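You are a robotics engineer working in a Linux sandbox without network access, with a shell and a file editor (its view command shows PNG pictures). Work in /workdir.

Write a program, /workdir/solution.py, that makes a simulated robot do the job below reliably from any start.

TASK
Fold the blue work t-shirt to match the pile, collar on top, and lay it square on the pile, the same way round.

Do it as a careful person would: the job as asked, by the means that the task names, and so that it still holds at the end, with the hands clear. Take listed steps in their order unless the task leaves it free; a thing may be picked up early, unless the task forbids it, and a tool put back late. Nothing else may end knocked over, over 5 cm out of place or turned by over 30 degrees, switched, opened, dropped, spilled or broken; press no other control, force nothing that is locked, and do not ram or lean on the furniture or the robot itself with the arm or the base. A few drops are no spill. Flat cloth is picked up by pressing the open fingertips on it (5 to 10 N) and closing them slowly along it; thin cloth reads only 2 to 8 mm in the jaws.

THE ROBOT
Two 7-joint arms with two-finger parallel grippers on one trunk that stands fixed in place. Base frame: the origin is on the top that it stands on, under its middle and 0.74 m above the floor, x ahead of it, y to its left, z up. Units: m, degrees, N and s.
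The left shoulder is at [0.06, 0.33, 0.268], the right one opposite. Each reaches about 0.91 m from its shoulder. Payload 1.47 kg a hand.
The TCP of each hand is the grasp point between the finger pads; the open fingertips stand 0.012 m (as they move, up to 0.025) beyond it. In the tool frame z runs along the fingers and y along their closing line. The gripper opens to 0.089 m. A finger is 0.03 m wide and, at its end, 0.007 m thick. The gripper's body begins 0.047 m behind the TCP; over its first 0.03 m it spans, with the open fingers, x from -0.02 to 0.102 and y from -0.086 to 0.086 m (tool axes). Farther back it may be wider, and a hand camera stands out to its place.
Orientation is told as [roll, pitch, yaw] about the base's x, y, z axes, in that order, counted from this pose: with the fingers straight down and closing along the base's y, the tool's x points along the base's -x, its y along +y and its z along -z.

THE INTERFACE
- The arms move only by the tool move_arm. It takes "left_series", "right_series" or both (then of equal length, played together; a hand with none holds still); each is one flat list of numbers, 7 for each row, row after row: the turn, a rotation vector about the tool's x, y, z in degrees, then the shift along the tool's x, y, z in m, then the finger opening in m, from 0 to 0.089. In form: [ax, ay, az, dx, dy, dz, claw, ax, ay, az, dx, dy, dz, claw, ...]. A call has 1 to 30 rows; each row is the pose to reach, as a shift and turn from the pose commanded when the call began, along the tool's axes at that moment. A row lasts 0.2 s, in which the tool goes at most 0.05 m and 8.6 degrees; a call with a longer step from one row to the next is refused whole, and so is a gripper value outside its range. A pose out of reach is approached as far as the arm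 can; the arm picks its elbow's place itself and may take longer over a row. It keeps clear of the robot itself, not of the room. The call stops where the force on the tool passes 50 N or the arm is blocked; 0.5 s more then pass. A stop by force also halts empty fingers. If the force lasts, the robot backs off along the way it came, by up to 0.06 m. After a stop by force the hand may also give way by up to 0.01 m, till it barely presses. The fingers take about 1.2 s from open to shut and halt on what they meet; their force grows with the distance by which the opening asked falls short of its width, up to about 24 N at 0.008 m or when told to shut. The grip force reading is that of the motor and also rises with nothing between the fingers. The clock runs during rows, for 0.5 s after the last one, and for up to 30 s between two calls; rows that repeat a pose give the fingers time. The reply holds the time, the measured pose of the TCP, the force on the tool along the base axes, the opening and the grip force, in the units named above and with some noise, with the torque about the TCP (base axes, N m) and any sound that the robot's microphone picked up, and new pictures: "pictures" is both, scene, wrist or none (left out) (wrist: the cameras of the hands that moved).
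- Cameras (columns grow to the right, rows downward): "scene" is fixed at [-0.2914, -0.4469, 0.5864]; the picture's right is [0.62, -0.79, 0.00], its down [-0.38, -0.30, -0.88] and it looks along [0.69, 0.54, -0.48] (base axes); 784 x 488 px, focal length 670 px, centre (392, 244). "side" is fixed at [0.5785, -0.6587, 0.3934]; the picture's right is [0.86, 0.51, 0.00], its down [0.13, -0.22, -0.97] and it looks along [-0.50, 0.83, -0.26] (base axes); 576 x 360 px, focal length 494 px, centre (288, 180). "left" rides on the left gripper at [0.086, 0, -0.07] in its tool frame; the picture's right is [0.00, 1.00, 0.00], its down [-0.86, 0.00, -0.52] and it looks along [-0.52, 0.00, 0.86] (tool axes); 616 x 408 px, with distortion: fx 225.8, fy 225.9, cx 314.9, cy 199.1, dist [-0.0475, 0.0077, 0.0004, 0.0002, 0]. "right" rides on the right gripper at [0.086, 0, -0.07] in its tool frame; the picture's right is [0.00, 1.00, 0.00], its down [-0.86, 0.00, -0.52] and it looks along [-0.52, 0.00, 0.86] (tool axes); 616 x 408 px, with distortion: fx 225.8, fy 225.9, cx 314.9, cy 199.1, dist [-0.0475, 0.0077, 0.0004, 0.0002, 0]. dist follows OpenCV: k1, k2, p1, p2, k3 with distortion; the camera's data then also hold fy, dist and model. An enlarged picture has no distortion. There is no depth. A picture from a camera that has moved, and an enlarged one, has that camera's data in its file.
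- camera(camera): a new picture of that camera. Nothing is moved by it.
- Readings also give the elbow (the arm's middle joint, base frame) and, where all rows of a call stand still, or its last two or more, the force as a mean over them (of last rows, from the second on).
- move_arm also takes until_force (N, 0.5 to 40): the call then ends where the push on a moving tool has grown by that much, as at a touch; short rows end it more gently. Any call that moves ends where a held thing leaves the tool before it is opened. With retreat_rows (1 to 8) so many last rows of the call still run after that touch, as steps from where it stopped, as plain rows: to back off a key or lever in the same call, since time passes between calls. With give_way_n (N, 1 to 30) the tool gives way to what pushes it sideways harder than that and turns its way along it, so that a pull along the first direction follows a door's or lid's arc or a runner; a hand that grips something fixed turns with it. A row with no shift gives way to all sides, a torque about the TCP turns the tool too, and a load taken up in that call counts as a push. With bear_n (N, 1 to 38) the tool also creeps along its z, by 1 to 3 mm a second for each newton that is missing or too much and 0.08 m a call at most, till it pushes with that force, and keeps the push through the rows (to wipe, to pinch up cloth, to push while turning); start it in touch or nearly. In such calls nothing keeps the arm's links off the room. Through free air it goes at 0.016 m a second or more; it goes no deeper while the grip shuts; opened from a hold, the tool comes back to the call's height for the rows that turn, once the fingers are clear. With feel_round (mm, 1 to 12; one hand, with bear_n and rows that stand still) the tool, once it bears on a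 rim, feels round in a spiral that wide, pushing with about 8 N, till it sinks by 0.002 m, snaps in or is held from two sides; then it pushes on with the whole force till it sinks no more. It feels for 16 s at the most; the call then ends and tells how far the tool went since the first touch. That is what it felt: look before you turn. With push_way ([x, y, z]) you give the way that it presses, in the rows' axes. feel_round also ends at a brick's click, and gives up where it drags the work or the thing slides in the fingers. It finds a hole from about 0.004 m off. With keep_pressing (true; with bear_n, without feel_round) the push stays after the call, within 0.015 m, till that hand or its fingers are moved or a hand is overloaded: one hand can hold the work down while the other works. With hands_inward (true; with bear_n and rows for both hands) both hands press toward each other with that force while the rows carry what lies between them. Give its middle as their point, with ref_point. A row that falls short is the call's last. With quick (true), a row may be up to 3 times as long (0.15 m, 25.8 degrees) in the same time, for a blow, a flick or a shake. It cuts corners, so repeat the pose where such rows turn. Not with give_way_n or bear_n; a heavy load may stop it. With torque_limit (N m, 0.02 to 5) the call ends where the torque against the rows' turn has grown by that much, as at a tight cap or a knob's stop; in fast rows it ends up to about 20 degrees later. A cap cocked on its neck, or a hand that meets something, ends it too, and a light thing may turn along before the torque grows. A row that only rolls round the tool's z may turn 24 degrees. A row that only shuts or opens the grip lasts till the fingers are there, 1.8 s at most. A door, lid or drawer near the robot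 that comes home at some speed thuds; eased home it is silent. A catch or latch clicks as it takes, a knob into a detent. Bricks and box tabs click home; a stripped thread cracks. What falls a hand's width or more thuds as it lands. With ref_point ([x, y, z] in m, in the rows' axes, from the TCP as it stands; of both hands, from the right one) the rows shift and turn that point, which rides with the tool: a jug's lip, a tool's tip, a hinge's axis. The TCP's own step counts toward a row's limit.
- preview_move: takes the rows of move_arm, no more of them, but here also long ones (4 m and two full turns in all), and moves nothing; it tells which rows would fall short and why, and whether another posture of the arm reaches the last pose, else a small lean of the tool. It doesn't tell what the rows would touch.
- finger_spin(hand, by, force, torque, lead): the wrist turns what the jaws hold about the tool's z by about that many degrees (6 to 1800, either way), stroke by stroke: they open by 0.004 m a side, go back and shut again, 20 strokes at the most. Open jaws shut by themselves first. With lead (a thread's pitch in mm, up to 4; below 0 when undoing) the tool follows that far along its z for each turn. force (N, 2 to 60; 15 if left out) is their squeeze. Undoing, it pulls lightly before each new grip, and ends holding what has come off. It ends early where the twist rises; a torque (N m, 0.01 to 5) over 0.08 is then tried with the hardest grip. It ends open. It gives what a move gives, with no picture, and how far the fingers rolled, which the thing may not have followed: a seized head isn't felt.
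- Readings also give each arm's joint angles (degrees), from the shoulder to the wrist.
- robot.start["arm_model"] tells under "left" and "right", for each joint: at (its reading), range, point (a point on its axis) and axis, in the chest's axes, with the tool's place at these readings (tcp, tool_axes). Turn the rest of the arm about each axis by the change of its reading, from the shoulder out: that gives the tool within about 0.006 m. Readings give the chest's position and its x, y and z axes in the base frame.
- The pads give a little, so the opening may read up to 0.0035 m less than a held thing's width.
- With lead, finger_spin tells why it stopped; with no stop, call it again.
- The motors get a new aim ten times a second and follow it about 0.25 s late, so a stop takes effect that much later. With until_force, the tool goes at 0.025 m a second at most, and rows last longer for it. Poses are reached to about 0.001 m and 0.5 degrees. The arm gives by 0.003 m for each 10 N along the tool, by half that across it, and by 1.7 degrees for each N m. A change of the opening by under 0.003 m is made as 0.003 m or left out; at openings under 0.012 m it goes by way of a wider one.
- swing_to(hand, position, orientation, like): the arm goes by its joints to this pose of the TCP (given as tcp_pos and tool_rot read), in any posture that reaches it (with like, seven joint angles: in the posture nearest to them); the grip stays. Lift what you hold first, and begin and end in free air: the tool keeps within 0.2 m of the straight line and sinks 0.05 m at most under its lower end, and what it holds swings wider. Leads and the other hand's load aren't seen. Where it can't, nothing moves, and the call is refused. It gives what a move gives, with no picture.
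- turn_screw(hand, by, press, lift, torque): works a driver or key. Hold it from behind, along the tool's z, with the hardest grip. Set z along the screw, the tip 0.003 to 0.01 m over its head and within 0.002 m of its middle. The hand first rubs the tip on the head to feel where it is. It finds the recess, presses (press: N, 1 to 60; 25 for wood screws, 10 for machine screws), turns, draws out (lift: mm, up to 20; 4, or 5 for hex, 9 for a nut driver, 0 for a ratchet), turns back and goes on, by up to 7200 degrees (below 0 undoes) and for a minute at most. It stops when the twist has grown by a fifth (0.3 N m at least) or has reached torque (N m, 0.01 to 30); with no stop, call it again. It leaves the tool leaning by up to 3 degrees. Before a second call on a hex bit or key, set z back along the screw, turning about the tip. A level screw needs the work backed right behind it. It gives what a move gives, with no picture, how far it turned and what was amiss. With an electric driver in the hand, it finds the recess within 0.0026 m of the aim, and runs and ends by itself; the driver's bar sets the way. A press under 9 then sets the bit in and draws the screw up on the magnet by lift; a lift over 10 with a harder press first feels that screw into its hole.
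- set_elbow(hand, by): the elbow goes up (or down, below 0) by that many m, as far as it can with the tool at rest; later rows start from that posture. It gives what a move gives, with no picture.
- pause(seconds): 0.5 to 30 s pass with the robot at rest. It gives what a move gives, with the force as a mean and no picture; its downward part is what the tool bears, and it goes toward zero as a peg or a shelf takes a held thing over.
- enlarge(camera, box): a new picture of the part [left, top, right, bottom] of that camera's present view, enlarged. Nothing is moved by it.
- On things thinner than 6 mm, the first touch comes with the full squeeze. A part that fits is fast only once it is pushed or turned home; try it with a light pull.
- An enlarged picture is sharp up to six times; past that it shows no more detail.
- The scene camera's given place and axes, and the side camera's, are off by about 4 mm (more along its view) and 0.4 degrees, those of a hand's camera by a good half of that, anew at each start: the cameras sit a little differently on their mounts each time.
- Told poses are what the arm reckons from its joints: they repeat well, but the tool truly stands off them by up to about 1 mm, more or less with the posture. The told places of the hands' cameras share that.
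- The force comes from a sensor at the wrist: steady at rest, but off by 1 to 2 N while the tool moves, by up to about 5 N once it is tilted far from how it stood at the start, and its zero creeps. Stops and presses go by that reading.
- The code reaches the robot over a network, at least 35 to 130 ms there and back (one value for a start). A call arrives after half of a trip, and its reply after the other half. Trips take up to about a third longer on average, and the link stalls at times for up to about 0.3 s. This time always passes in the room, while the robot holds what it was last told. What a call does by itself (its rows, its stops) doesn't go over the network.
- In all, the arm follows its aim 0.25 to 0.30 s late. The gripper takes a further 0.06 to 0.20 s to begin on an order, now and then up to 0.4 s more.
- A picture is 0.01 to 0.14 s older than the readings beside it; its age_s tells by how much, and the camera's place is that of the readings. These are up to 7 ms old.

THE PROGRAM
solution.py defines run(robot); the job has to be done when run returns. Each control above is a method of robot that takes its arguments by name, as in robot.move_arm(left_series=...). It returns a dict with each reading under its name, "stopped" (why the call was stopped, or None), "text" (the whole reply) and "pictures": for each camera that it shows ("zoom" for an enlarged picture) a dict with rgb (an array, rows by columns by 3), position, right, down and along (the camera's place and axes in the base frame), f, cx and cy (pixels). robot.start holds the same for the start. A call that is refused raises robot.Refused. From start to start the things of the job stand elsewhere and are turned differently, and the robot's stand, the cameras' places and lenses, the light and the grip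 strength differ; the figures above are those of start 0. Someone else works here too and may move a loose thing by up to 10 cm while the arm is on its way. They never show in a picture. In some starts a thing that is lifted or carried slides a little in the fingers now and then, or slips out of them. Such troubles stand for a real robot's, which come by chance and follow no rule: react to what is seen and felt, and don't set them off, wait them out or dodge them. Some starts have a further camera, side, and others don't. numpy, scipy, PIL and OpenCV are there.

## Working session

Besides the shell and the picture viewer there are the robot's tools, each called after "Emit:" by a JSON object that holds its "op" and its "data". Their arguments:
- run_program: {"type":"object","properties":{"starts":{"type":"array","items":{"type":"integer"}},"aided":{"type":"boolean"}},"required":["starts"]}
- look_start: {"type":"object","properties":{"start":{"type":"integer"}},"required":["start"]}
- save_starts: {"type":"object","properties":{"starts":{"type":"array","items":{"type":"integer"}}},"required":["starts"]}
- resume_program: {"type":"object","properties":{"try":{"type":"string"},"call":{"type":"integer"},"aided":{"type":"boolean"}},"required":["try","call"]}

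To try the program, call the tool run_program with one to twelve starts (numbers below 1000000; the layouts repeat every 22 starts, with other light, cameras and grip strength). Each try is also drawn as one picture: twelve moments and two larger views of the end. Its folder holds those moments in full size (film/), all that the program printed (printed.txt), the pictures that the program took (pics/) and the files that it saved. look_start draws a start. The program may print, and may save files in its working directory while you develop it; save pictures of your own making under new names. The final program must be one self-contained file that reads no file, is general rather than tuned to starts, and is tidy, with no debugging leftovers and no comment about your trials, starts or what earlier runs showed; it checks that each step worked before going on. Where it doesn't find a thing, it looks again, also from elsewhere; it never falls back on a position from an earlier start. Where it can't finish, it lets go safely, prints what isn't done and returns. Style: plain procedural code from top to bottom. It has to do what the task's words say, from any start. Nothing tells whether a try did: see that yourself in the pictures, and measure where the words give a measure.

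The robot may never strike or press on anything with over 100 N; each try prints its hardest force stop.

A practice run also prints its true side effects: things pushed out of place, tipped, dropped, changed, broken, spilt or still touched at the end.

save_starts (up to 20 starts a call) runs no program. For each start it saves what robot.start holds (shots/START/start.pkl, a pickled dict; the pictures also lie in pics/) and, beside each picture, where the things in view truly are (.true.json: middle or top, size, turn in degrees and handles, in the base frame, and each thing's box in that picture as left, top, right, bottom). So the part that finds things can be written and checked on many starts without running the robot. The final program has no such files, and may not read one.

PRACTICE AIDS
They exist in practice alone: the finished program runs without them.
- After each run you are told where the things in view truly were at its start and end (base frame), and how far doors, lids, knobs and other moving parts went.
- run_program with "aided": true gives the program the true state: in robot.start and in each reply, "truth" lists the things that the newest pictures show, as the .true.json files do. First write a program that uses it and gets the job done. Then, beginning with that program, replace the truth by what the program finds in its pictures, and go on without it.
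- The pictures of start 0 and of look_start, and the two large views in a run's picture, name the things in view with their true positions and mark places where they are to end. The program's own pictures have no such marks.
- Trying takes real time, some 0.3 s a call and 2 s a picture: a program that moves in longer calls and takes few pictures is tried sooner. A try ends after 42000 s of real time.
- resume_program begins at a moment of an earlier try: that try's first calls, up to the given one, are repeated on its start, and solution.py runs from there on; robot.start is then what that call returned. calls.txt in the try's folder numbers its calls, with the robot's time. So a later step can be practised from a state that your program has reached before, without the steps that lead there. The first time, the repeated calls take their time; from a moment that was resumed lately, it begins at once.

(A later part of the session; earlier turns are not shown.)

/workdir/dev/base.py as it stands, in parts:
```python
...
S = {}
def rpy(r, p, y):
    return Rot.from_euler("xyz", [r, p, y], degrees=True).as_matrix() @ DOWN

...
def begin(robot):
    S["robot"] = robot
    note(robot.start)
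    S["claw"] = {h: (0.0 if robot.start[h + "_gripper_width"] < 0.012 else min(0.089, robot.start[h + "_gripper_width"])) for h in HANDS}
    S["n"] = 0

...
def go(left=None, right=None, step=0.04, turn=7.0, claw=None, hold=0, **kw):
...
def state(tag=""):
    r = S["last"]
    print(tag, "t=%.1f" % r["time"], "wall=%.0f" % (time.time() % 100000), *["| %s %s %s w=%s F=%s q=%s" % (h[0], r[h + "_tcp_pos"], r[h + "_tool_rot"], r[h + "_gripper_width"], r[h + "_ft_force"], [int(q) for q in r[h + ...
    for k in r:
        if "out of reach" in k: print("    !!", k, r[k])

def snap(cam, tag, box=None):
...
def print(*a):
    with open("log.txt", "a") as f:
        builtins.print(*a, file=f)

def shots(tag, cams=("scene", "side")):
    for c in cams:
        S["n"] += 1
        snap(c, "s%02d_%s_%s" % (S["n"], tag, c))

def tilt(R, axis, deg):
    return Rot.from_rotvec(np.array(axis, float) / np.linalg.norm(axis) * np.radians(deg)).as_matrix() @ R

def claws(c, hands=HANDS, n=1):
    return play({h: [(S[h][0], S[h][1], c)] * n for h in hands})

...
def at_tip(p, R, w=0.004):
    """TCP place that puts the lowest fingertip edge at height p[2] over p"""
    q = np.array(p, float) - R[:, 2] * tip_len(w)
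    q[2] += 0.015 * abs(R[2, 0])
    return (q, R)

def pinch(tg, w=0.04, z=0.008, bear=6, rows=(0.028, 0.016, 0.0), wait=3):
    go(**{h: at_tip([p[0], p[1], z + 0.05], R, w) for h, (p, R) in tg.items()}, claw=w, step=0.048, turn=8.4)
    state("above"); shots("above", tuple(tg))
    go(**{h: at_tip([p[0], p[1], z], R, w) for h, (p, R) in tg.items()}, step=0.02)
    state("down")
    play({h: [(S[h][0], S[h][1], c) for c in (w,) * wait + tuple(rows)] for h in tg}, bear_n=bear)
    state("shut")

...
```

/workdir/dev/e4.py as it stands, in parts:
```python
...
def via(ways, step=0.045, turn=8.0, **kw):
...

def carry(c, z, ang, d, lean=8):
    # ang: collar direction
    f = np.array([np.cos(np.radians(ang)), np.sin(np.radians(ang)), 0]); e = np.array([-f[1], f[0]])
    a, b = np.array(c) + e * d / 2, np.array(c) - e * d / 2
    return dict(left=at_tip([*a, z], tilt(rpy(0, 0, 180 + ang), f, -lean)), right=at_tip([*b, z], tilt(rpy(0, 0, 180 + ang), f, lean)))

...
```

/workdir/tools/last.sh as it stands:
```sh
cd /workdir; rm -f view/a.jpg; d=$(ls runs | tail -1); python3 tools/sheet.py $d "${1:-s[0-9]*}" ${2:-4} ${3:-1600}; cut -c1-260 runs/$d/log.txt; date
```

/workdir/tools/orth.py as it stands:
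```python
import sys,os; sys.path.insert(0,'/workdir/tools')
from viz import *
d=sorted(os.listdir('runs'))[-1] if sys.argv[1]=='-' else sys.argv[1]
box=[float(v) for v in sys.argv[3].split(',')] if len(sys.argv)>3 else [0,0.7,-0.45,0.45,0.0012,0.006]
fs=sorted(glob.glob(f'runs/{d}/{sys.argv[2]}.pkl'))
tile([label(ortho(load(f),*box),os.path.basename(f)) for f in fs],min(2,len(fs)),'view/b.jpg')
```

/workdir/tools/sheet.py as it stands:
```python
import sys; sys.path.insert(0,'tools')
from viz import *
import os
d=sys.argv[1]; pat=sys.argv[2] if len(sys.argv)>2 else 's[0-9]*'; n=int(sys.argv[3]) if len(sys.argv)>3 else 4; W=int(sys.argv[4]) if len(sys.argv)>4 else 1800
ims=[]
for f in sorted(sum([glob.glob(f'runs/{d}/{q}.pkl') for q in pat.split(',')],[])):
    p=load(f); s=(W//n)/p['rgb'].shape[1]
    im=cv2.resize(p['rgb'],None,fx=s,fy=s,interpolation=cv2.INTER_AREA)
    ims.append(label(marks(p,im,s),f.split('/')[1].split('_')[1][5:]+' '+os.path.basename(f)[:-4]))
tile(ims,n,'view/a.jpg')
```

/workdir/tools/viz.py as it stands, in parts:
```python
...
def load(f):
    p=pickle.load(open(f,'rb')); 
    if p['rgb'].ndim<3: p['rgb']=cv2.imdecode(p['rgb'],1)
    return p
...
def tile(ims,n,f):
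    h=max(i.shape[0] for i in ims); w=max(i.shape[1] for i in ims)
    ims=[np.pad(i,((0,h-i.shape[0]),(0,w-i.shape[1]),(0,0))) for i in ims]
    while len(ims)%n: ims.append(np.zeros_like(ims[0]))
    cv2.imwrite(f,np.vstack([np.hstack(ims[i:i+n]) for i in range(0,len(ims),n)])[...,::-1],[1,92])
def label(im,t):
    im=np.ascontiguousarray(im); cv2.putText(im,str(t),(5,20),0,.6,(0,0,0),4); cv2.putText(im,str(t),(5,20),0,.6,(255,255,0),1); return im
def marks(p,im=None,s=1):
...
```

View /workdir/view/a.jpg

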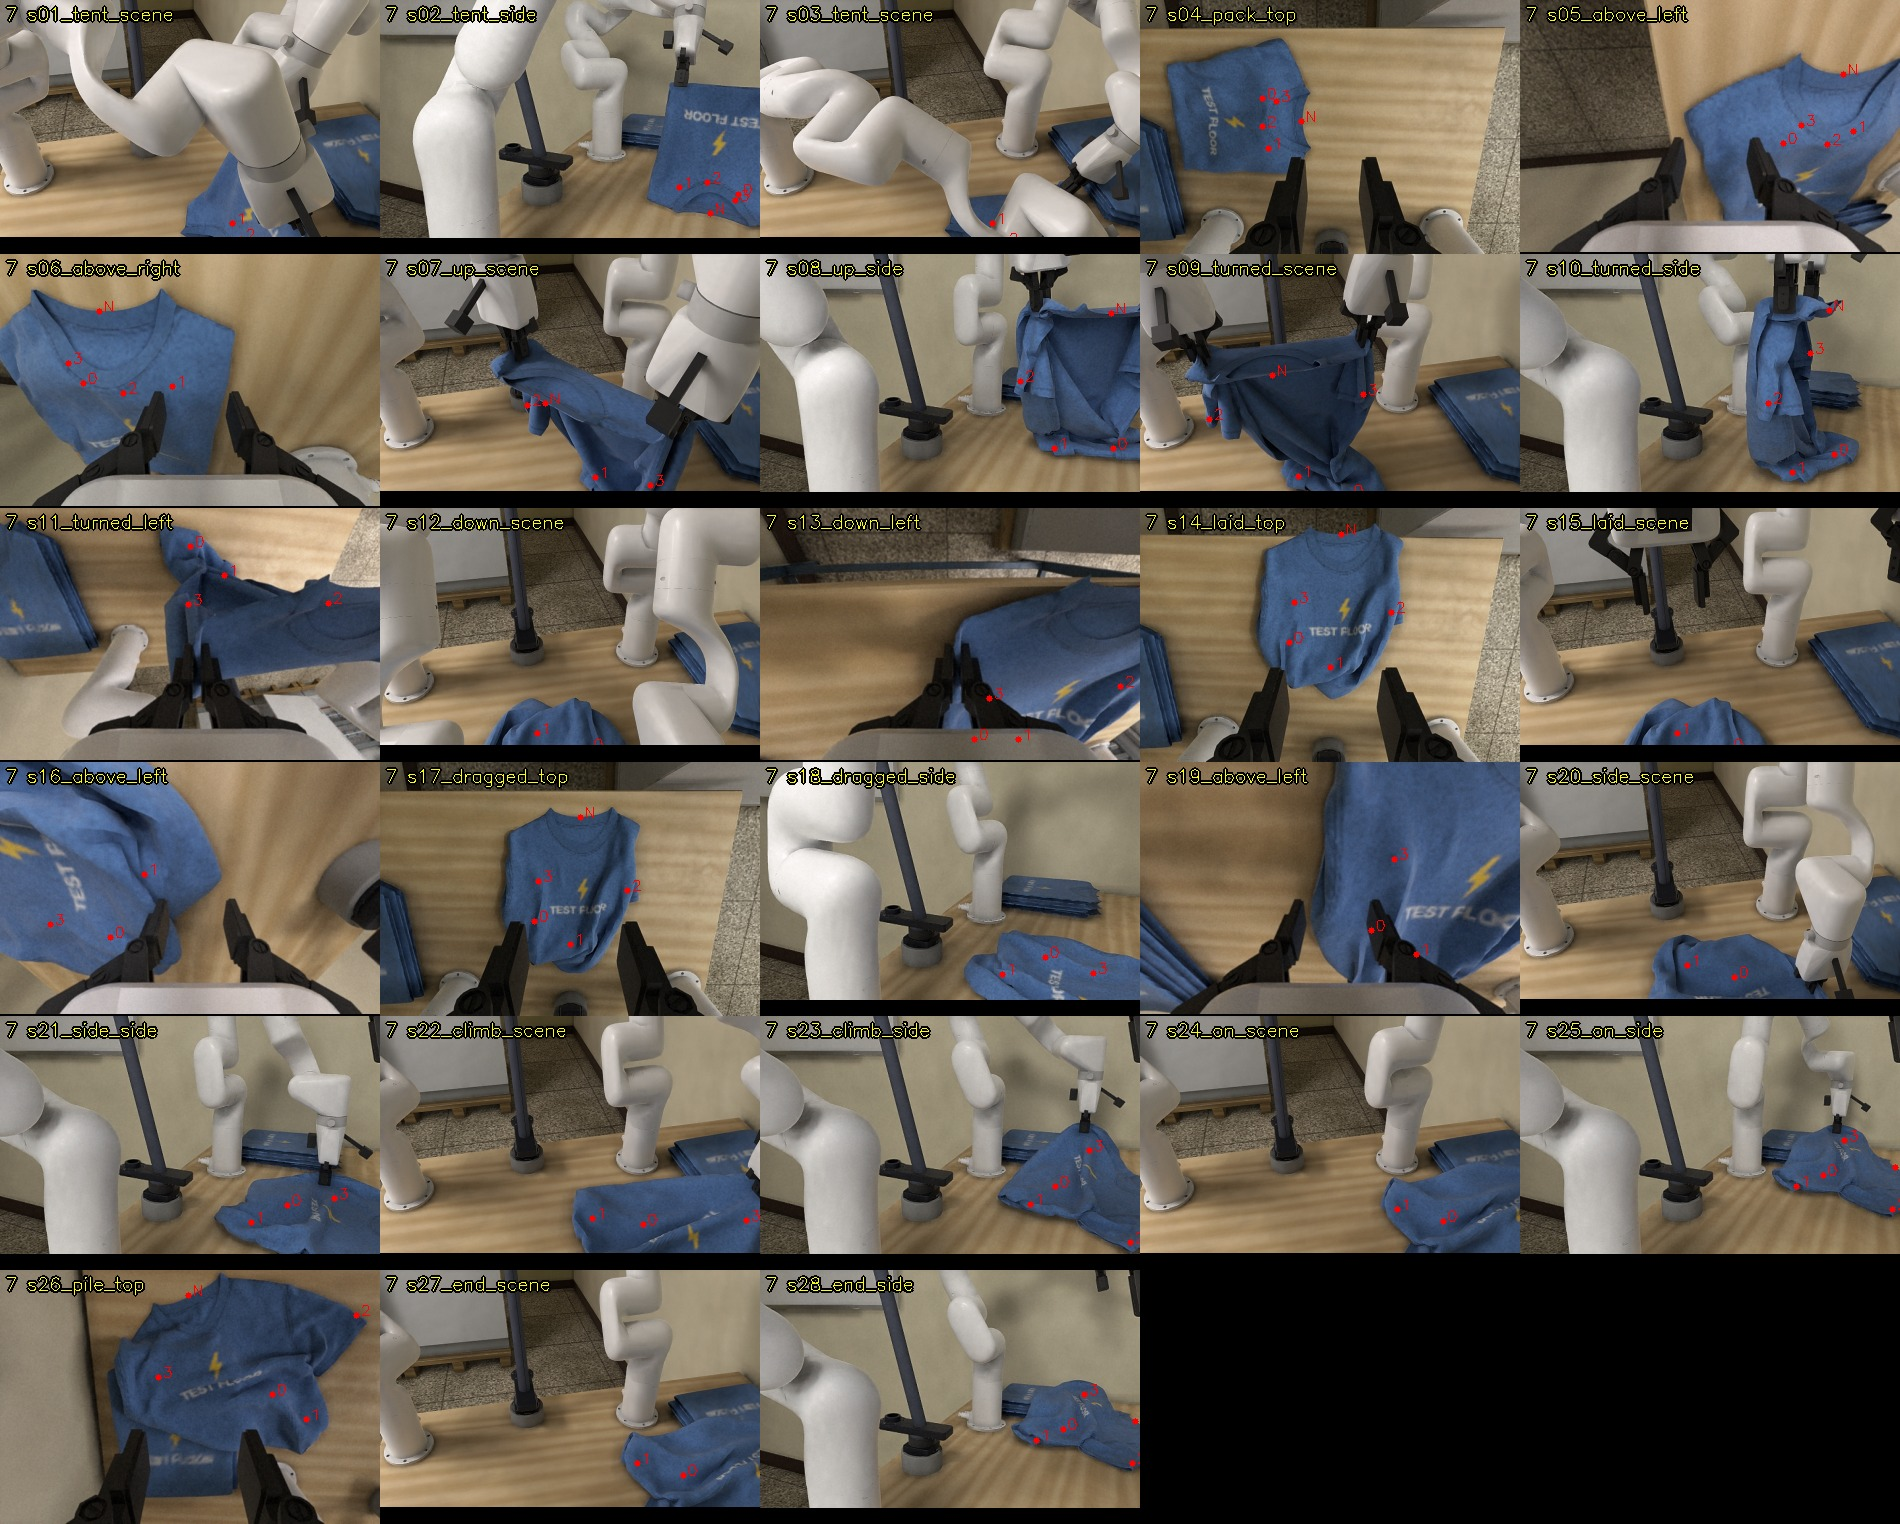

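View /workdir/view/b.jpg

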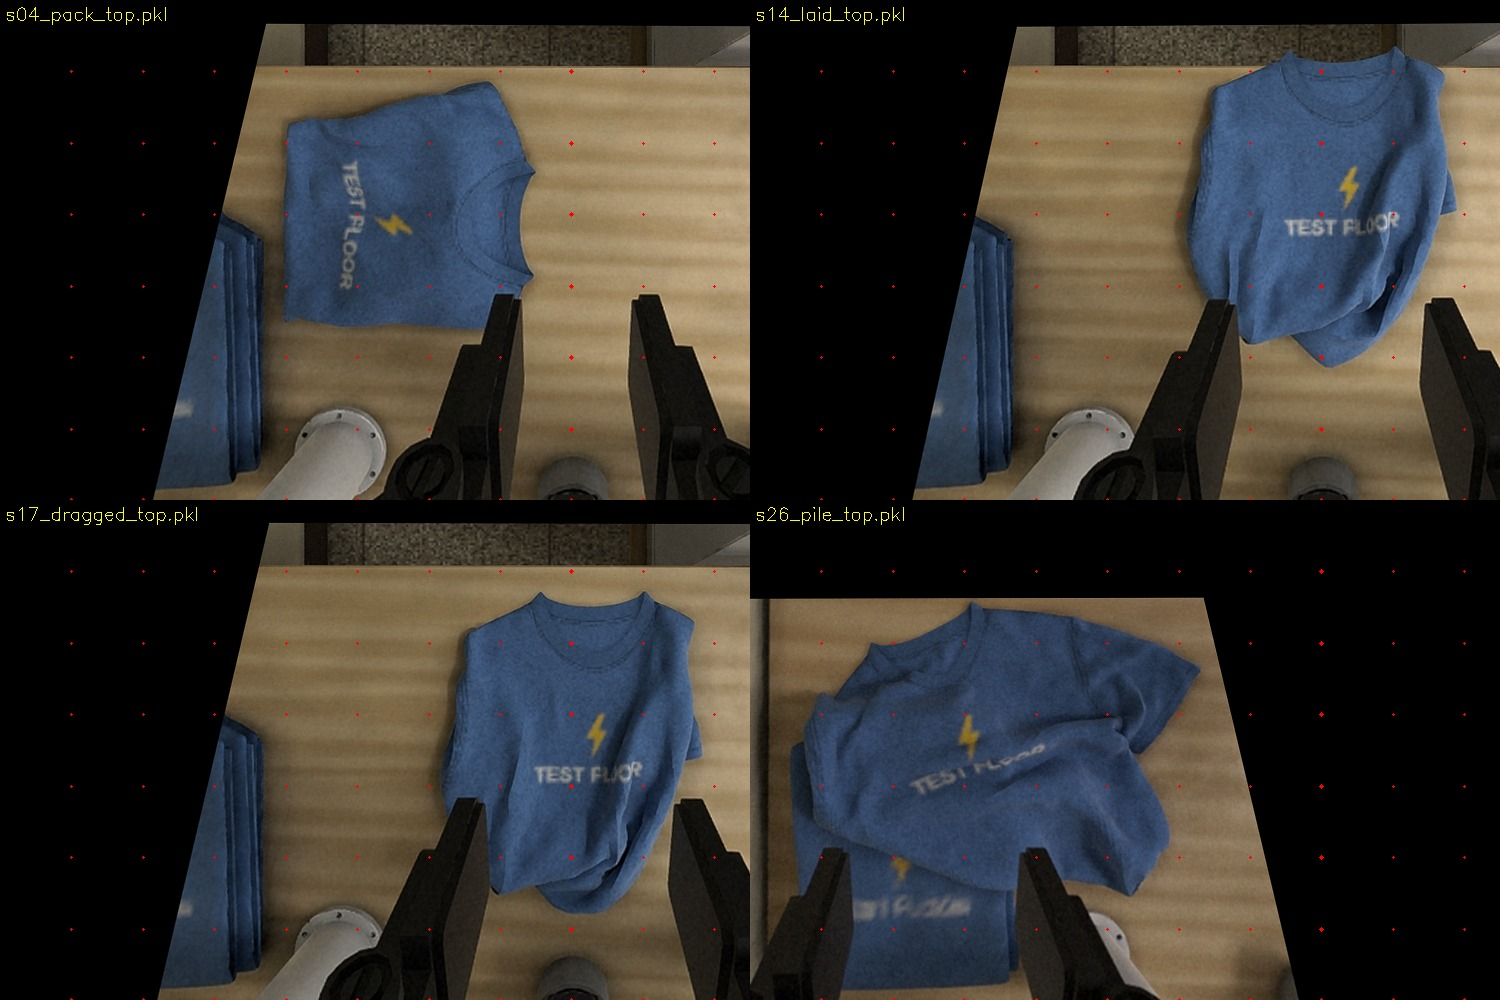

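```bash
cd /workdir && python3 - <<'E'
import sys; sys.path.insert(0,'tools')
from viz import *
fs=[f for f in sorted(glob.glob('runs/011_start7/s*.pkl')) if any(k in f for k in ('s12','s14','s17','s18','s19','s20','s21','s22','s24'))]
tile([label(cv2.resize(marks(load(f)),(616,400)),f[-20:]) for f in fs],3,'view/a.jpg')
E
grep truth runs/011_start7/log.txt | cut -c1-220
```

```text
    truth s01_above_left [0.363, -0.008, 0.01] 0.062 [[0.172, 0.244, 0.002], [0.17, -0.217, 0.002], [0.409, -0.224, 0.001], [0.402, 0.233, 0.001]] 0.54 [0.563, -0.018, 0.002]
    truth s03_lift_scene [0.37, 0.016, 0.082] 0.26 [[0.093, 0.146, 0.173], [0.108, -0.035, 0.002], [0.403, -0.2, 0.001], [0.54, 0.029, 0.032]] 0.4 [0.595, -0.03, 0.132]
    truth s04_hang_scene [0.468, -0.021, 0.338] 0.521 [[0.491, 0.33, 0.414], [0.434, 0.325, 0.164], [0.454, -0.186, 0.031], [0.5, -0.195, 0.313]] 0.1 [0.468, -0.329, 0.383]
    truth s05_hang_side [0.469, -0.021, 0.338] 0.522 [[0.491, 0.33, 0.414], [0.453, 0.328, 0.163], [0.452, -0.186, 0.031], [0.498, -0.195, 0.312]] 0.1 [0.466, -0.329, 0.383]
    truth s06_hang_left [0.47, -0.021, 0.338] 0.522 [[0.492, 0.33, 0.414], [0.475, 0.327, 0.163], [0.45, -0.186, 0.031], [0.501, -0.195, 0.313]] 0.1 [0.466, -0.329, 0.383]
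    truth s07_hang_right [0.471, -0.021, 0.338] 0.522 [[0.493, 0.33, 0.414], [0.481, 0.326, 0.163], [0.45, -0.185, 0.031], [0.502, -0.195, 0.313]] 0.1 [0.466, -0.329, 0.383]
    truth s08_mid_scene [0.269, -0.02, 0.125] 0.287 [[0.264, 0.331, 0.181], [0.297, 0.327, 0.002], [0.444, -0.176, 0.005], [0.281, -0.193, 0.079]] 0.26 [0.245, -0.329, 0.148]
    truth s09_mid_side [0.268, -0.02, 0.125] 0.287 [[0.262, 0.331, 0.18], [0.297, 0.327, 0.002], [0.444, -0.176, 0.005], [0.291, -0.195, 0.082]] 0.26 [0.244, -0.329, 0.148]
    truth s10_mid2_scene [0.34, -0.02, 0.049] 0.163 [[0.385, 0.331, 0.055], [0.299, 0.326, 0.001], [0.444, -0.176, 0.005], [0.306, -0.192, 0.015]] 0.35 [0.341, -0.33, 0.036]
    truth s11_mid2_side [0.34, -0.02, 0.049] 0.163 [[0.399, 0.33, 0.056], [0.299, 0.326, 0.001], [0.444, -0.176, 0.005], [0.306, -0.192, 0.015]] 0.35 [0.34, -0.33, 0.036]
    truth s12_strip_top [0.396, -0.017, 0.007] 0.026 [[0.452, 0.333, 0.013], [0.308, 0.326, 0.001], [0.459, -0.167, 0.006], [0.337, -0.19, 0.013]] 0.51 [0.396, -0.324, 0.002]
    truth s17_half_scene [0.389, 0.004, 0.067] 0.212 [[0.455, 0.205, 0.013], [0.32, 0.208, 0.002], [0.428, -0.018, 0.006], [0.329, -0.061, 0.024]] 0.32 [0.388, -0.19, 0.002]
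    truth s18_half_scene [0.38, -0.036, 0.209] 0.385 [[0.475, -0.019, 0.039], [0.225, 0.006, 0.032], [0.279, -0.022, 0.103], [0.396, -0.035, 0.133]] 0.1 [0.397, -0.059, 0.054]
    truth s19_half_side [0.379, -0.041, 0.209] 0.385 [[0.475, -0.025, 0.038], [0.221, -0.005, 0.032], [0.28, -0.028, 0.102], [0.396, -0.043, 0.133]] 0.11 [0.397, -0.076, 0.055]
    truth s20_half_left [0.38, -0.043, 0.209] 0.385 [[0.475, -0.031, 0.038], [0.228, -0.009, 0.03], [0.281, -0.035, 0.102], [0.396, -0.046, 0.132]] 0.1 [0.398, -0.083, 0.056]
    truth s21_half_right [0.38, -0.044, 0.209] 0.385 [[0.475, -0.034, 0.038], [0.231, -0.011, 0.03], [0.282, -0.037, 0.102], [0.396, -0.046, 0.133]] 0.1 [0.398, -0.081, 0.056]
    truth s22_pack_top [0.383, 0.128, 0.014] 0.059 [[0.477, -0.019, 0.004], [0.232, 0.004, 0.002], [0.284, 0.029, 0.025], [0.398, 0.065, 0.005]] 0.33 [0.398, -0.042, 0.002]
```

View /workdir/view/a.jpg

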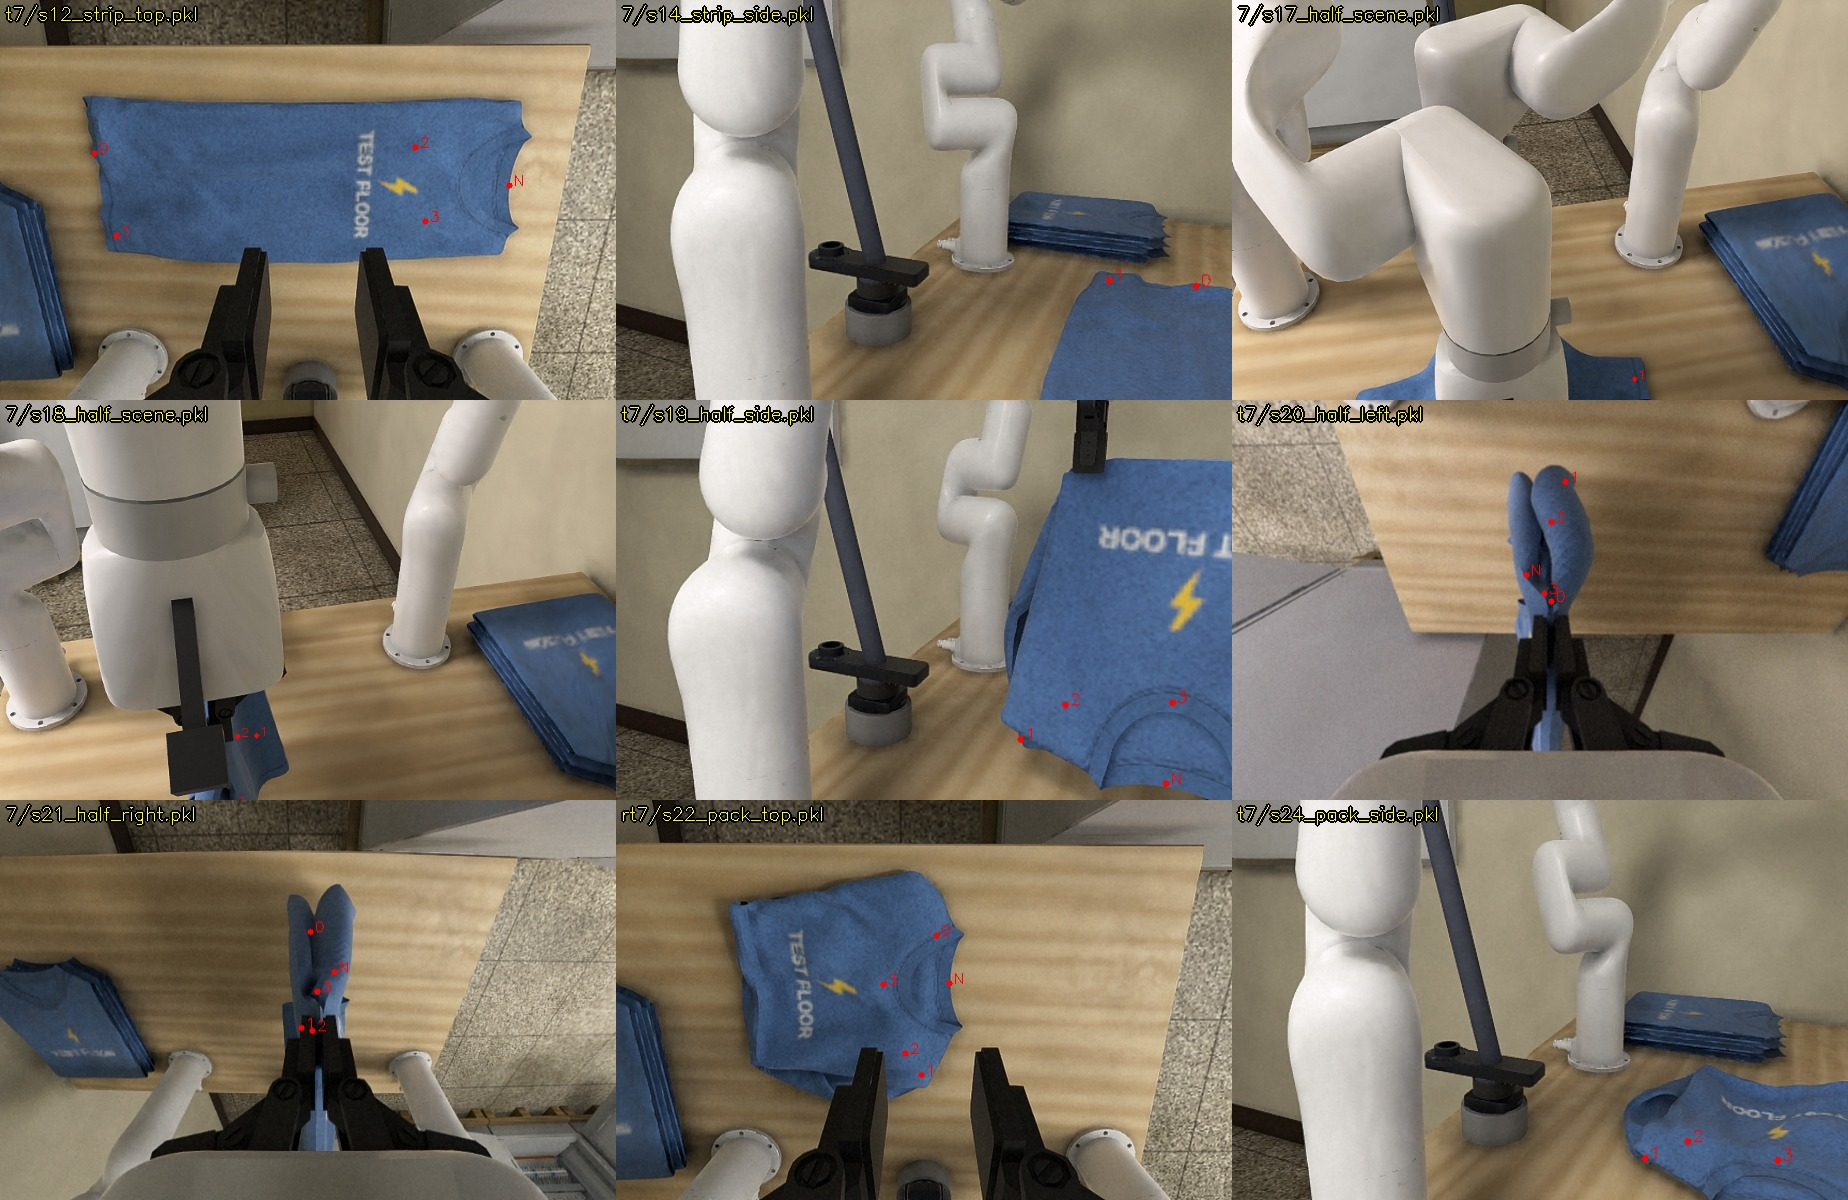

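```bash
cd /workdir && python3 - <<'E'
s=open('dev/e4.py').read()
a=s.index('def via'); b=s.index('def carry')
open('dev/base.py','a').write('\n'+s[a:b]+'''
def unit(a):
    return np.array([np.cos(np.radians(a)), np.sin(np.radians(a))])

def hand(p, cam, lean=0, toward=None, w=0.004):
    """tip at p, camera side toward azimuth cam, fingers pointing toward azimuth toward by lean"""
    toward = cam if toward is None else toward
    return at_tip(p, tilt(rpy(0, 0, 180 + cam), [*unit(toward - 90), 0], lean), w)

def preview(ways):
    args = {}
    for h in ways[0]:
        p0, R0 = S[h]; out = []
        for w in ways:
            p, R = w[h]
            out += list(Rot.from_matrix(R0.T @ R).as_rotvec(degrees=True)) + list(R0.T @ (p - p0)) + [S["claw"][h]]
        args[h + "_series"] = [float(v) for v in out]
    return S["robot"].preview_move(**args)["text"]
''')
E
cat > dev/e5.py <<'E'

def two(pr, z, e, d, lean, toward, ll=-12):
    pl = np.array(pr) + unit(e) * d
    return dict(right=hand([*pr, z], e, lean, toward), left=hand([*pl, z], e, ll))

def pile_top(tag):
    via([dict(left=(np.array([0.24, 0.58, 0.47]), rpy(0, 18, 180)))])
    S["n"] += 1
    snap("left", "s%02d_%s_top" % (S["n"], tag), [135, 70, 495, 310]); shots(tag, ("side",))

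def run(robot):
    begin(robot)
    y, x0, x1 = 0.005, 0.32, 0.47
    d = x1 - x0
    via([two([x0, y], 0.2, 0, d, 25, 0)])
    w = two([x0, y], 0.2, 0, d, 25, 0)
    pinch({"left": ([x1, y], w["left"][1]), "right": ([x0, y], w["right"][1])}, z=0.006, w=0.07, rows=(0.056, 0.042, 0.028, 0.014, 0))
    via([two([x0, y], 0.2, 0, d, 25, 0), two([x0, y], 0.38, 0, d, 25, 0)]); shots("hang", ("scene", "side", "left"))
    via([two([0.42, 0.2], 0.40, 50, d, 45, 50), two([0.50, 0.40], 0.40, 70, d, 65, 62, 0)]); shots("there")
    for x, yy, tw in ((0.22, 0.5, 85), (0.18, 0.5, 95), (0.18, 0.5, 110), (0.14, 0.5, 110), (0.1, 0.49, 120), (0.06, 0.48, 125)):
        print(x, yy, tw, preview([two([0.36, 0.46], 0.29, 72, d, 60, 75, 0), two([x, yy], 0.085, 80, d, 55, tw, 0)]))
    via([two([0.50, 0.40], 0.34, 70, d, 65, 62, 0), two([0.40, 0.44], 0.30, 70, d, 60, 70, 0), two([0.28, 0.48], 0.20, 70, d, 55, 85, 0)]); shots("half")
    via([two([0.2, 0.5], 0.085, 75, d, 55, 100, 0)]); shots("down", ("scene", "side", "left", "right"))
    claws(0.035, ("right",))
    via([dict(right=hand([0.26, 0.42, 0.15], 75, 55, 90)), dict(right=hand([0.4, 0.1, 0.3], 40, 30, 50))])
    pl = np.array([0.2, 0.5]) + unit(75) * d
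    via([dict(left=hand([0.15, 0.665, 0.078], 90)), dict(left=hand([0.065, 0.665, 0.075], 92))], step=0.02); shots("drag", ("scene", "side"))
    claws(0.04, ("left",))
    via([dict(left=hand([0.065, 0.665, 0.18], 92))])
    pile_top("laid")
    via([dict(left=hand([0.23, 0.58, 0.12], 0, w=0.089))]); claws(0.089, ("left",))
    go(left=hand([0.23, 0.58, 0.05], 0, w=0.089), until_force=2, step=0.005); state("touch")
    p, R = S["left"]
    go(left=(p + [0.02, -0.02, 0], rpy(0, 0, 188)), step=0.004, bear_n=2.5); state("slid"); shots("slid", ("left", "scene"))
    go(left=(S["left"][0] + [0, 0, 0.1], None))
    pile_top("slid")
    print(S["last"]["truth"])
E
cat dev/base.py dev/e5.py > solution.py; python3 -c "import solution"
```

```text
(no output)
```

Emit:
{"op": "resume_program", "data": {"try": "011_start7", "call": 79, "aided": true}}

```text
start 7: the program ran to its end; ended at 188 s after 47 calls; force stops 0; side effects: none; picture: runs/014_start7/film.png
truly, at the start (base frame, m): blue work t-shirt middle [0.222, 0.047, 0.019], its own corners (two of the hem, then the upper outer ends) [[0.221, 0.281, 0.002], [0.236, -0.181, 0.002], [0.296, -0.239, 0.013], [0.207, 0.347, 0.017]], the middle of its top edge [0.305, 0.033, 0.038], 30% lying open
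truly, at the end (base frame, m): blue work t-shirt middle [0.222, 0.601, 0.071], its own corners (two of the hem, then the upper outer ends) [[0.371, 0.727, 0.069], [0.396, 0.569, 0.067], [0.284, 0.598, 0.064], [0.303, 0.614, 0.064]], the middle of its top edge [0.383, 0.605, 0.067], 26% lying open; folded work t-shirt middle [0.224, 0.579, 0.049], turned -88.0 degrees; folded work t-shirt middle [0.233, 0.577, 0.029], turned -87.0 degrees
```

```bash
cd /workdir && bash tools/last.sh 's[0-9]*' 5 1900 && python3 tools/orth.py - '*_top' -0.1,0.6,0.2,0.85,0.0011,0.07
```

```text
via t=129.2 wall=45854 | l [0.4764, 0.0051, 0.227] [-0.2, -11.9, -179.9] w=0.0299 F=[0.1, -0.1, 0.4] q=[59, 21, -30, 90, 16, 81, 26] | r [0.3087, 0.0042, 0.2293] [-0.1, 24.7, 179.9] w=0.0299 F=[0.3, 0.8, 0.3] q=[44, -19, 17, 140, -21, 47, 74]
above t=130.8 wall=45855 | l [0.4732, 0.0057, 0.0763] [0.2, -12.1, 180.0] w=0.07 F=[0.3, -0.3, 0.7] q=[58, 31, -27, 102, 23, 61, 20] | r [0.3126, 0.0056, 0.078] [0.3, 24.9, -179.6] w=0.07 F=[0.5, 0.6, -0.3] q=[36, 2, 21, 146, -52, 28, 103]
    truth s01_above_left [0.396, -0.017, 0.007] 0.026 [[0.452, 0.333, 0.013], [0.308, 0.326, 0.001], [0.459, -0.167, 0.006], [0.337, -0.19, 0.013]] 0.51 [0.396, -0.324, 0.002]
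down t=132.5 wall=45861 | l [0.4739, 0.0052, 0.0272] [0.2, -12.1, 180.0] w=0.07 F=[0.0, -0.4, 0.6] q=[57, 36, -24, 103, 26, 56, 18] | r [0.3124, 0.0045, 0.0299] [-0.1, 25.0, 179.8] w=0.07 F=[0.7, 0.0, -0.2] q=[37, 11, 19, 143, -68, 26, 118]
shut t=142.3 wall=45996 | l [0.4754, 0.0037, 0.031] [-0.2, -11.5, 180.0] w=0.0077 F=[0.5, 0.2, 6.4] q=[57, 36, -24, 103, 25, 56, 19] | r [0.3132, 0.0062, 0.0327] [-0.6, 25.4, 179.7] w=0.0071 F=[0.7, 0.7, 7.9] q=[37, 11, 19, 143, -69, 26, 119]
via t=145.2 wall=46038 | l [0.4765, 0.0066, 0.4033] [0.0, -12.3, 180.0] w=0.0071 F=[-0.4, -0.2, -0.9] q=[49, 28, -28, 50, 19, 114, 30] | r [0.3102, 0.0058, 0.404] [0.4, 24.7, -179.6] w=0.0068 F=[0.4, 0.8, -0.7] q=[43, -21, 17, 114, -15, 74, 62]
    truth s03_hang_scene [0.392, 0.007, 0.237] 0.408 [[0.471, 0.012, 0.062], [0.327, 0.015, 0.059], [0.384, 0.029, 0.176], [0.388, -0.009, 0.167]] 0.08 [0.378, -0.018, 0.07]
    truth s04_hang_side [0.392, 0.009, 0.236] 0.407 [[0.473, 0.014, 0.062], [0.326, 0.019, 0.06], [0.384, 0.032, 0.176], [0.388, -0.005, 0.167]] 0.07 [0.378, -0.012, 0.069]
    truth s05_hang_left [0.392, 0.008, 0.236] 0.407 [[0.474, 0.015, 0.061], [0.326, 0.019, 0.059], [0.385, 0.031, 0.176], [0.388, -0.007, 0.167]] 0.08 [0.378, -0.016, 0.069]
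via t=149.8 wall=46102 | l [0.5512, 0.5409, 0.4241] [-0.1, 0.0, -110.1] w=0.0068 F=[-0.3, -0.8, -0.2] q=[12, 23, -54, 62, 19, 102, 35] | r [0.491, 0.3799, 0.4245] [16.6, 63.9, -100.0] w=0.0068 F=[-0.5, 2.2, -0.9] q=[47, 39, 16, 64, -14, 12, -3]
    truth s06_there_scene [0.529, 0.472, 0.263] 0.441 [[0.549, 0.561, 0.08], [0.539, 0.431, 0.095], [0.502, 0.471, 0.209], [0.544, 0.464, 0.181]] 0.08 [0.573, 0.425, 0.105]
    truth s07_there_side [0.529, 0.472, 0.263] 0.441 [[0.551, 0.56, 0.081], [0.535, 0.432, 0.094], [0.502, 0.472, 0.209], [0.541, 0.465, 0.181]] 0.08 [0.565, 0.426, 0.104]
0.22 0.5 85 every row is in reach
0.18 0.5 95 every row is in reach
0.18 0.5 110 every row is in reach
0.14 0.5 110 every row is in reach
0.1 0.49 120 right hand would fall short: row 2 (row 2: the arm would meet the robot's body; short by 0.016 m and 2.0 degrees; no clear posture reaches the last pose from here)
0.06 0.48 125 right hand would fall short: row 2 (row 2: the arm would meet the robot's body; short by 0.069 m and 9.0 degrees; no clear posture reaches the last pose from here)
via t=154.2 wall=46168 | l [0.3319, 0.6195, 0.225] [0.1, -0.2, -109.8] w=0.0068 F=[0.1, -0.1, -0.1] q=[17, -27, -57, 130, -24, 66, 43] | r [0.2791, 0.4592, 0.225] [-19.9, 52.5, -119.4] w=0.0068 F=[-0.4, 0.9, -0.7] q=[56, 48, 24, 77, -10, 3, 2]
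    truth s08_half_scene [0.366, 0.532, 0.094] 0.235 [[0.509, 0.59, 0.011], [0.451, 0.441, 0.005], [0.389, 0.52, 0.072], [0.43, 0.513, 0.038]] 0.17 [0.472, 0.461, 0.002]
via t=156.9 wall=46220 | l [0.238, 0.6461, 0.1092] [0.0, 0.2, -105.1] w=0.0068 F=[0.7, -0.6, 0.5] q=[9, -26, -70, 146, -34, 47, 40] | r [0.202, 0.4804, 0.1112] [-31.1, 47.7, -119.4] w=0.0068 F=[-0.1, 1.2, -0.3] q=[53, 66, 38, 72, -11, 0, -6]
    truth s10_down_scene [0.337, 0.539, 0.065] 0.12 [[0.508, 0.59, 0.011], [0.453, 0.444, 0.005], [0.381, 0.522, 0.072], [0.424, 0.511, 0.046]] 0.23 [0.462, 0.466, 0.002]
via t=162.1 wall=46314 | l [0.238, 0.6461, 0.1093] [0.0, 0.2, -105.1] w=0.0068 F=[0.7, -0.4, 0.3] q=[9, -26, -70, 146, -34, 47, 40] | r [0.3933, 0.09, 0.3273] [-5.9, 29.6, -141.2] w=0.0348 F=[-0.3, 1.1, -0.5] q=[17, -11, 31, 122, 10, 37, 4]
via t=164.8 wall=46362 | l [0.0648, 0.665, 0.1] [-0.2, 0.1, -88.0] w=0.0068 F=[1.7, -0.1, 1.2] q=[-19, -36, -71, 151, -46, 52, 37] | r [0.3933, 0.0907, 0.3269] [-5.8, 29.5, -141.1] w=0.0348 F=[-0.2, 1.2, -0.3] q=[17, -11, 32, 122, 9, 37, 4]
    truth s14_drag_scene [0.218, 0.604, 0.072] 0.103 [[0.371, 0.726, 0.069], [0.396, 0.572, 0.069], [0.267, 0.603, 0.071], [0.298, 0.621, 0.066]] 0.26 [0.379, 0.608, 0.067]
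via t=167.9 wall=46406 | l [0.0644, 0.665, 0.2046] [0.2, 0.1, -88.0] w=0.0399 F=[0.1, 0.1, 0.1] q=[-25, -46, -54, 142, -37, 72, 35] | r [0.3934, 0.0904, 0.3276] [-5.8, 29.5, -141.1] w=0.0348 F=[-0.3, 0.9, -0.3] q=[17, -11, 32, 122, 9, 37, 4]
via t=171.9 wall=46411 | l [0.2399, 0.5818, 0.4699] [0.1, 17.9, -179.8] w=0.0399 F=[0.0, 0.6, 0.2] q=[10, -53, -34, 109, -22, 98, -23] | r [0.3934, 0.0904, 0.3274] [-5.8, 29.5, -141.1] w=0.0348 F=[-0.5, 1.2, -0.1] q=[17, -11, 32, 122, 9, 37, 4]
    truth s16_laid_top [0.218, 0.604, 0.071] 0.099 [[0.371, 0.727, 0.068], [0.396, 0.572, 0.069], [0.267, 0.603, 0.071], [0.298, 0.62, 0.065]] 0.26 [0.379, 0.608, 0.068]
via t=175.4 wall=46414 | l [0.2308, 0.5792, 0.1327] [0.1, 0.0, 179.8] w=0.0399 F=[-0.2, 0.3, 0.1] q=[7, -50, -61, 154, -48, 65, -17] | r [0.3934, 0.0904, 0.3274] [-5.8, 29.5, -141.1] w=0.0348 F=[-0.4, 1.3, -0.2] q=[17, -11, 32, 122, 9, 37, 4]
stopped: stopped in row 13 (left hand): the force on the tool changed by as much as was asked; the commanded pose now lies on the row's line, as far along as the tool got
touch t=180.3 wall=46445 | l [0.2311, 0.58, 0.083] [0.1, 0.0, 179.8] w=0.0887 F=[-0.4, 0.7, 1.8] q=[11, -45, -72, 157, -54, 55, -15] | r [0.3934, 0.0904, 0.3274] [-5.8, 29.5, -141.1] w=0.0348 F=[-0.3, 1.2, -0.2] q=[17, -11, 32, 122, 9, 37, 4]
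slid t=182.6 wall=46487 | l [0.2507, 0.5604, 0.0813] [0.0, 0.2, -172.0] w=0.0887 F=[-1.4, 1.4, 1.7] q=[13, -42, -69, 158, -52, 52, -4] | r [0.3934, 0.0903, 0.3274] [-5.8, 29.5, -141.1] w=0.0348 F=[-0.3, 1.0, -0.1] q=[17, -11, 32, 122, 9, 37, 4]
    truth s18_slid_left [0.222, 0.6, 0.07] 0.104 [[0.371, 0.726, 0.069], [0.396, 0.569, 0.067], [0.284, 0.598, 0.064], [0.304, 0.612, 0.064]] 0.26 [0.383, 0.605, 0.067]
via t=187.1 wall=46522 | l [0.2417, 0.5802, 0.4691] [0.2, 17.8, -179.6] w=0.0887 F=[0.4, 0.5, -0.1] q=[13, -55, -34, 109, -24, 99, -20] | r [0.3934, 0.0903, 0.3274] [-5.8, 29.5, -141.1] w=0.0348 F=[-0.6, 1.1, -0.1] q=[17, -11, 32, 122, 9, 37, 4]
    truth s20_slid_top [0.222, 0.601, 0.071] 0.102 [[0.371, 0.727, 0.069], [0.396, 0.569, 0.067], [0.284, 0.598, 0.064], [0.303, 0.614, 0.064]] 0.26 [0.383, 0.605, 0.067]
[{'name': 'blue work t-shirt', 'centre': [0.222, 0.601, 0.071], 'corners': [[0.058, 0.709, 0.089], [0.087, 0.455, 0.079], [0.392, 0.474, 0.073], [0.359, 0.75, 0.039]], 'top_z': 0.102, 'own_corners': [[0.371, 0.727, 0.069], [0.396, 0.569, 0.067], [0.284, 0.598,
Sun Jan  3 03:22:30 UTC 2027
```

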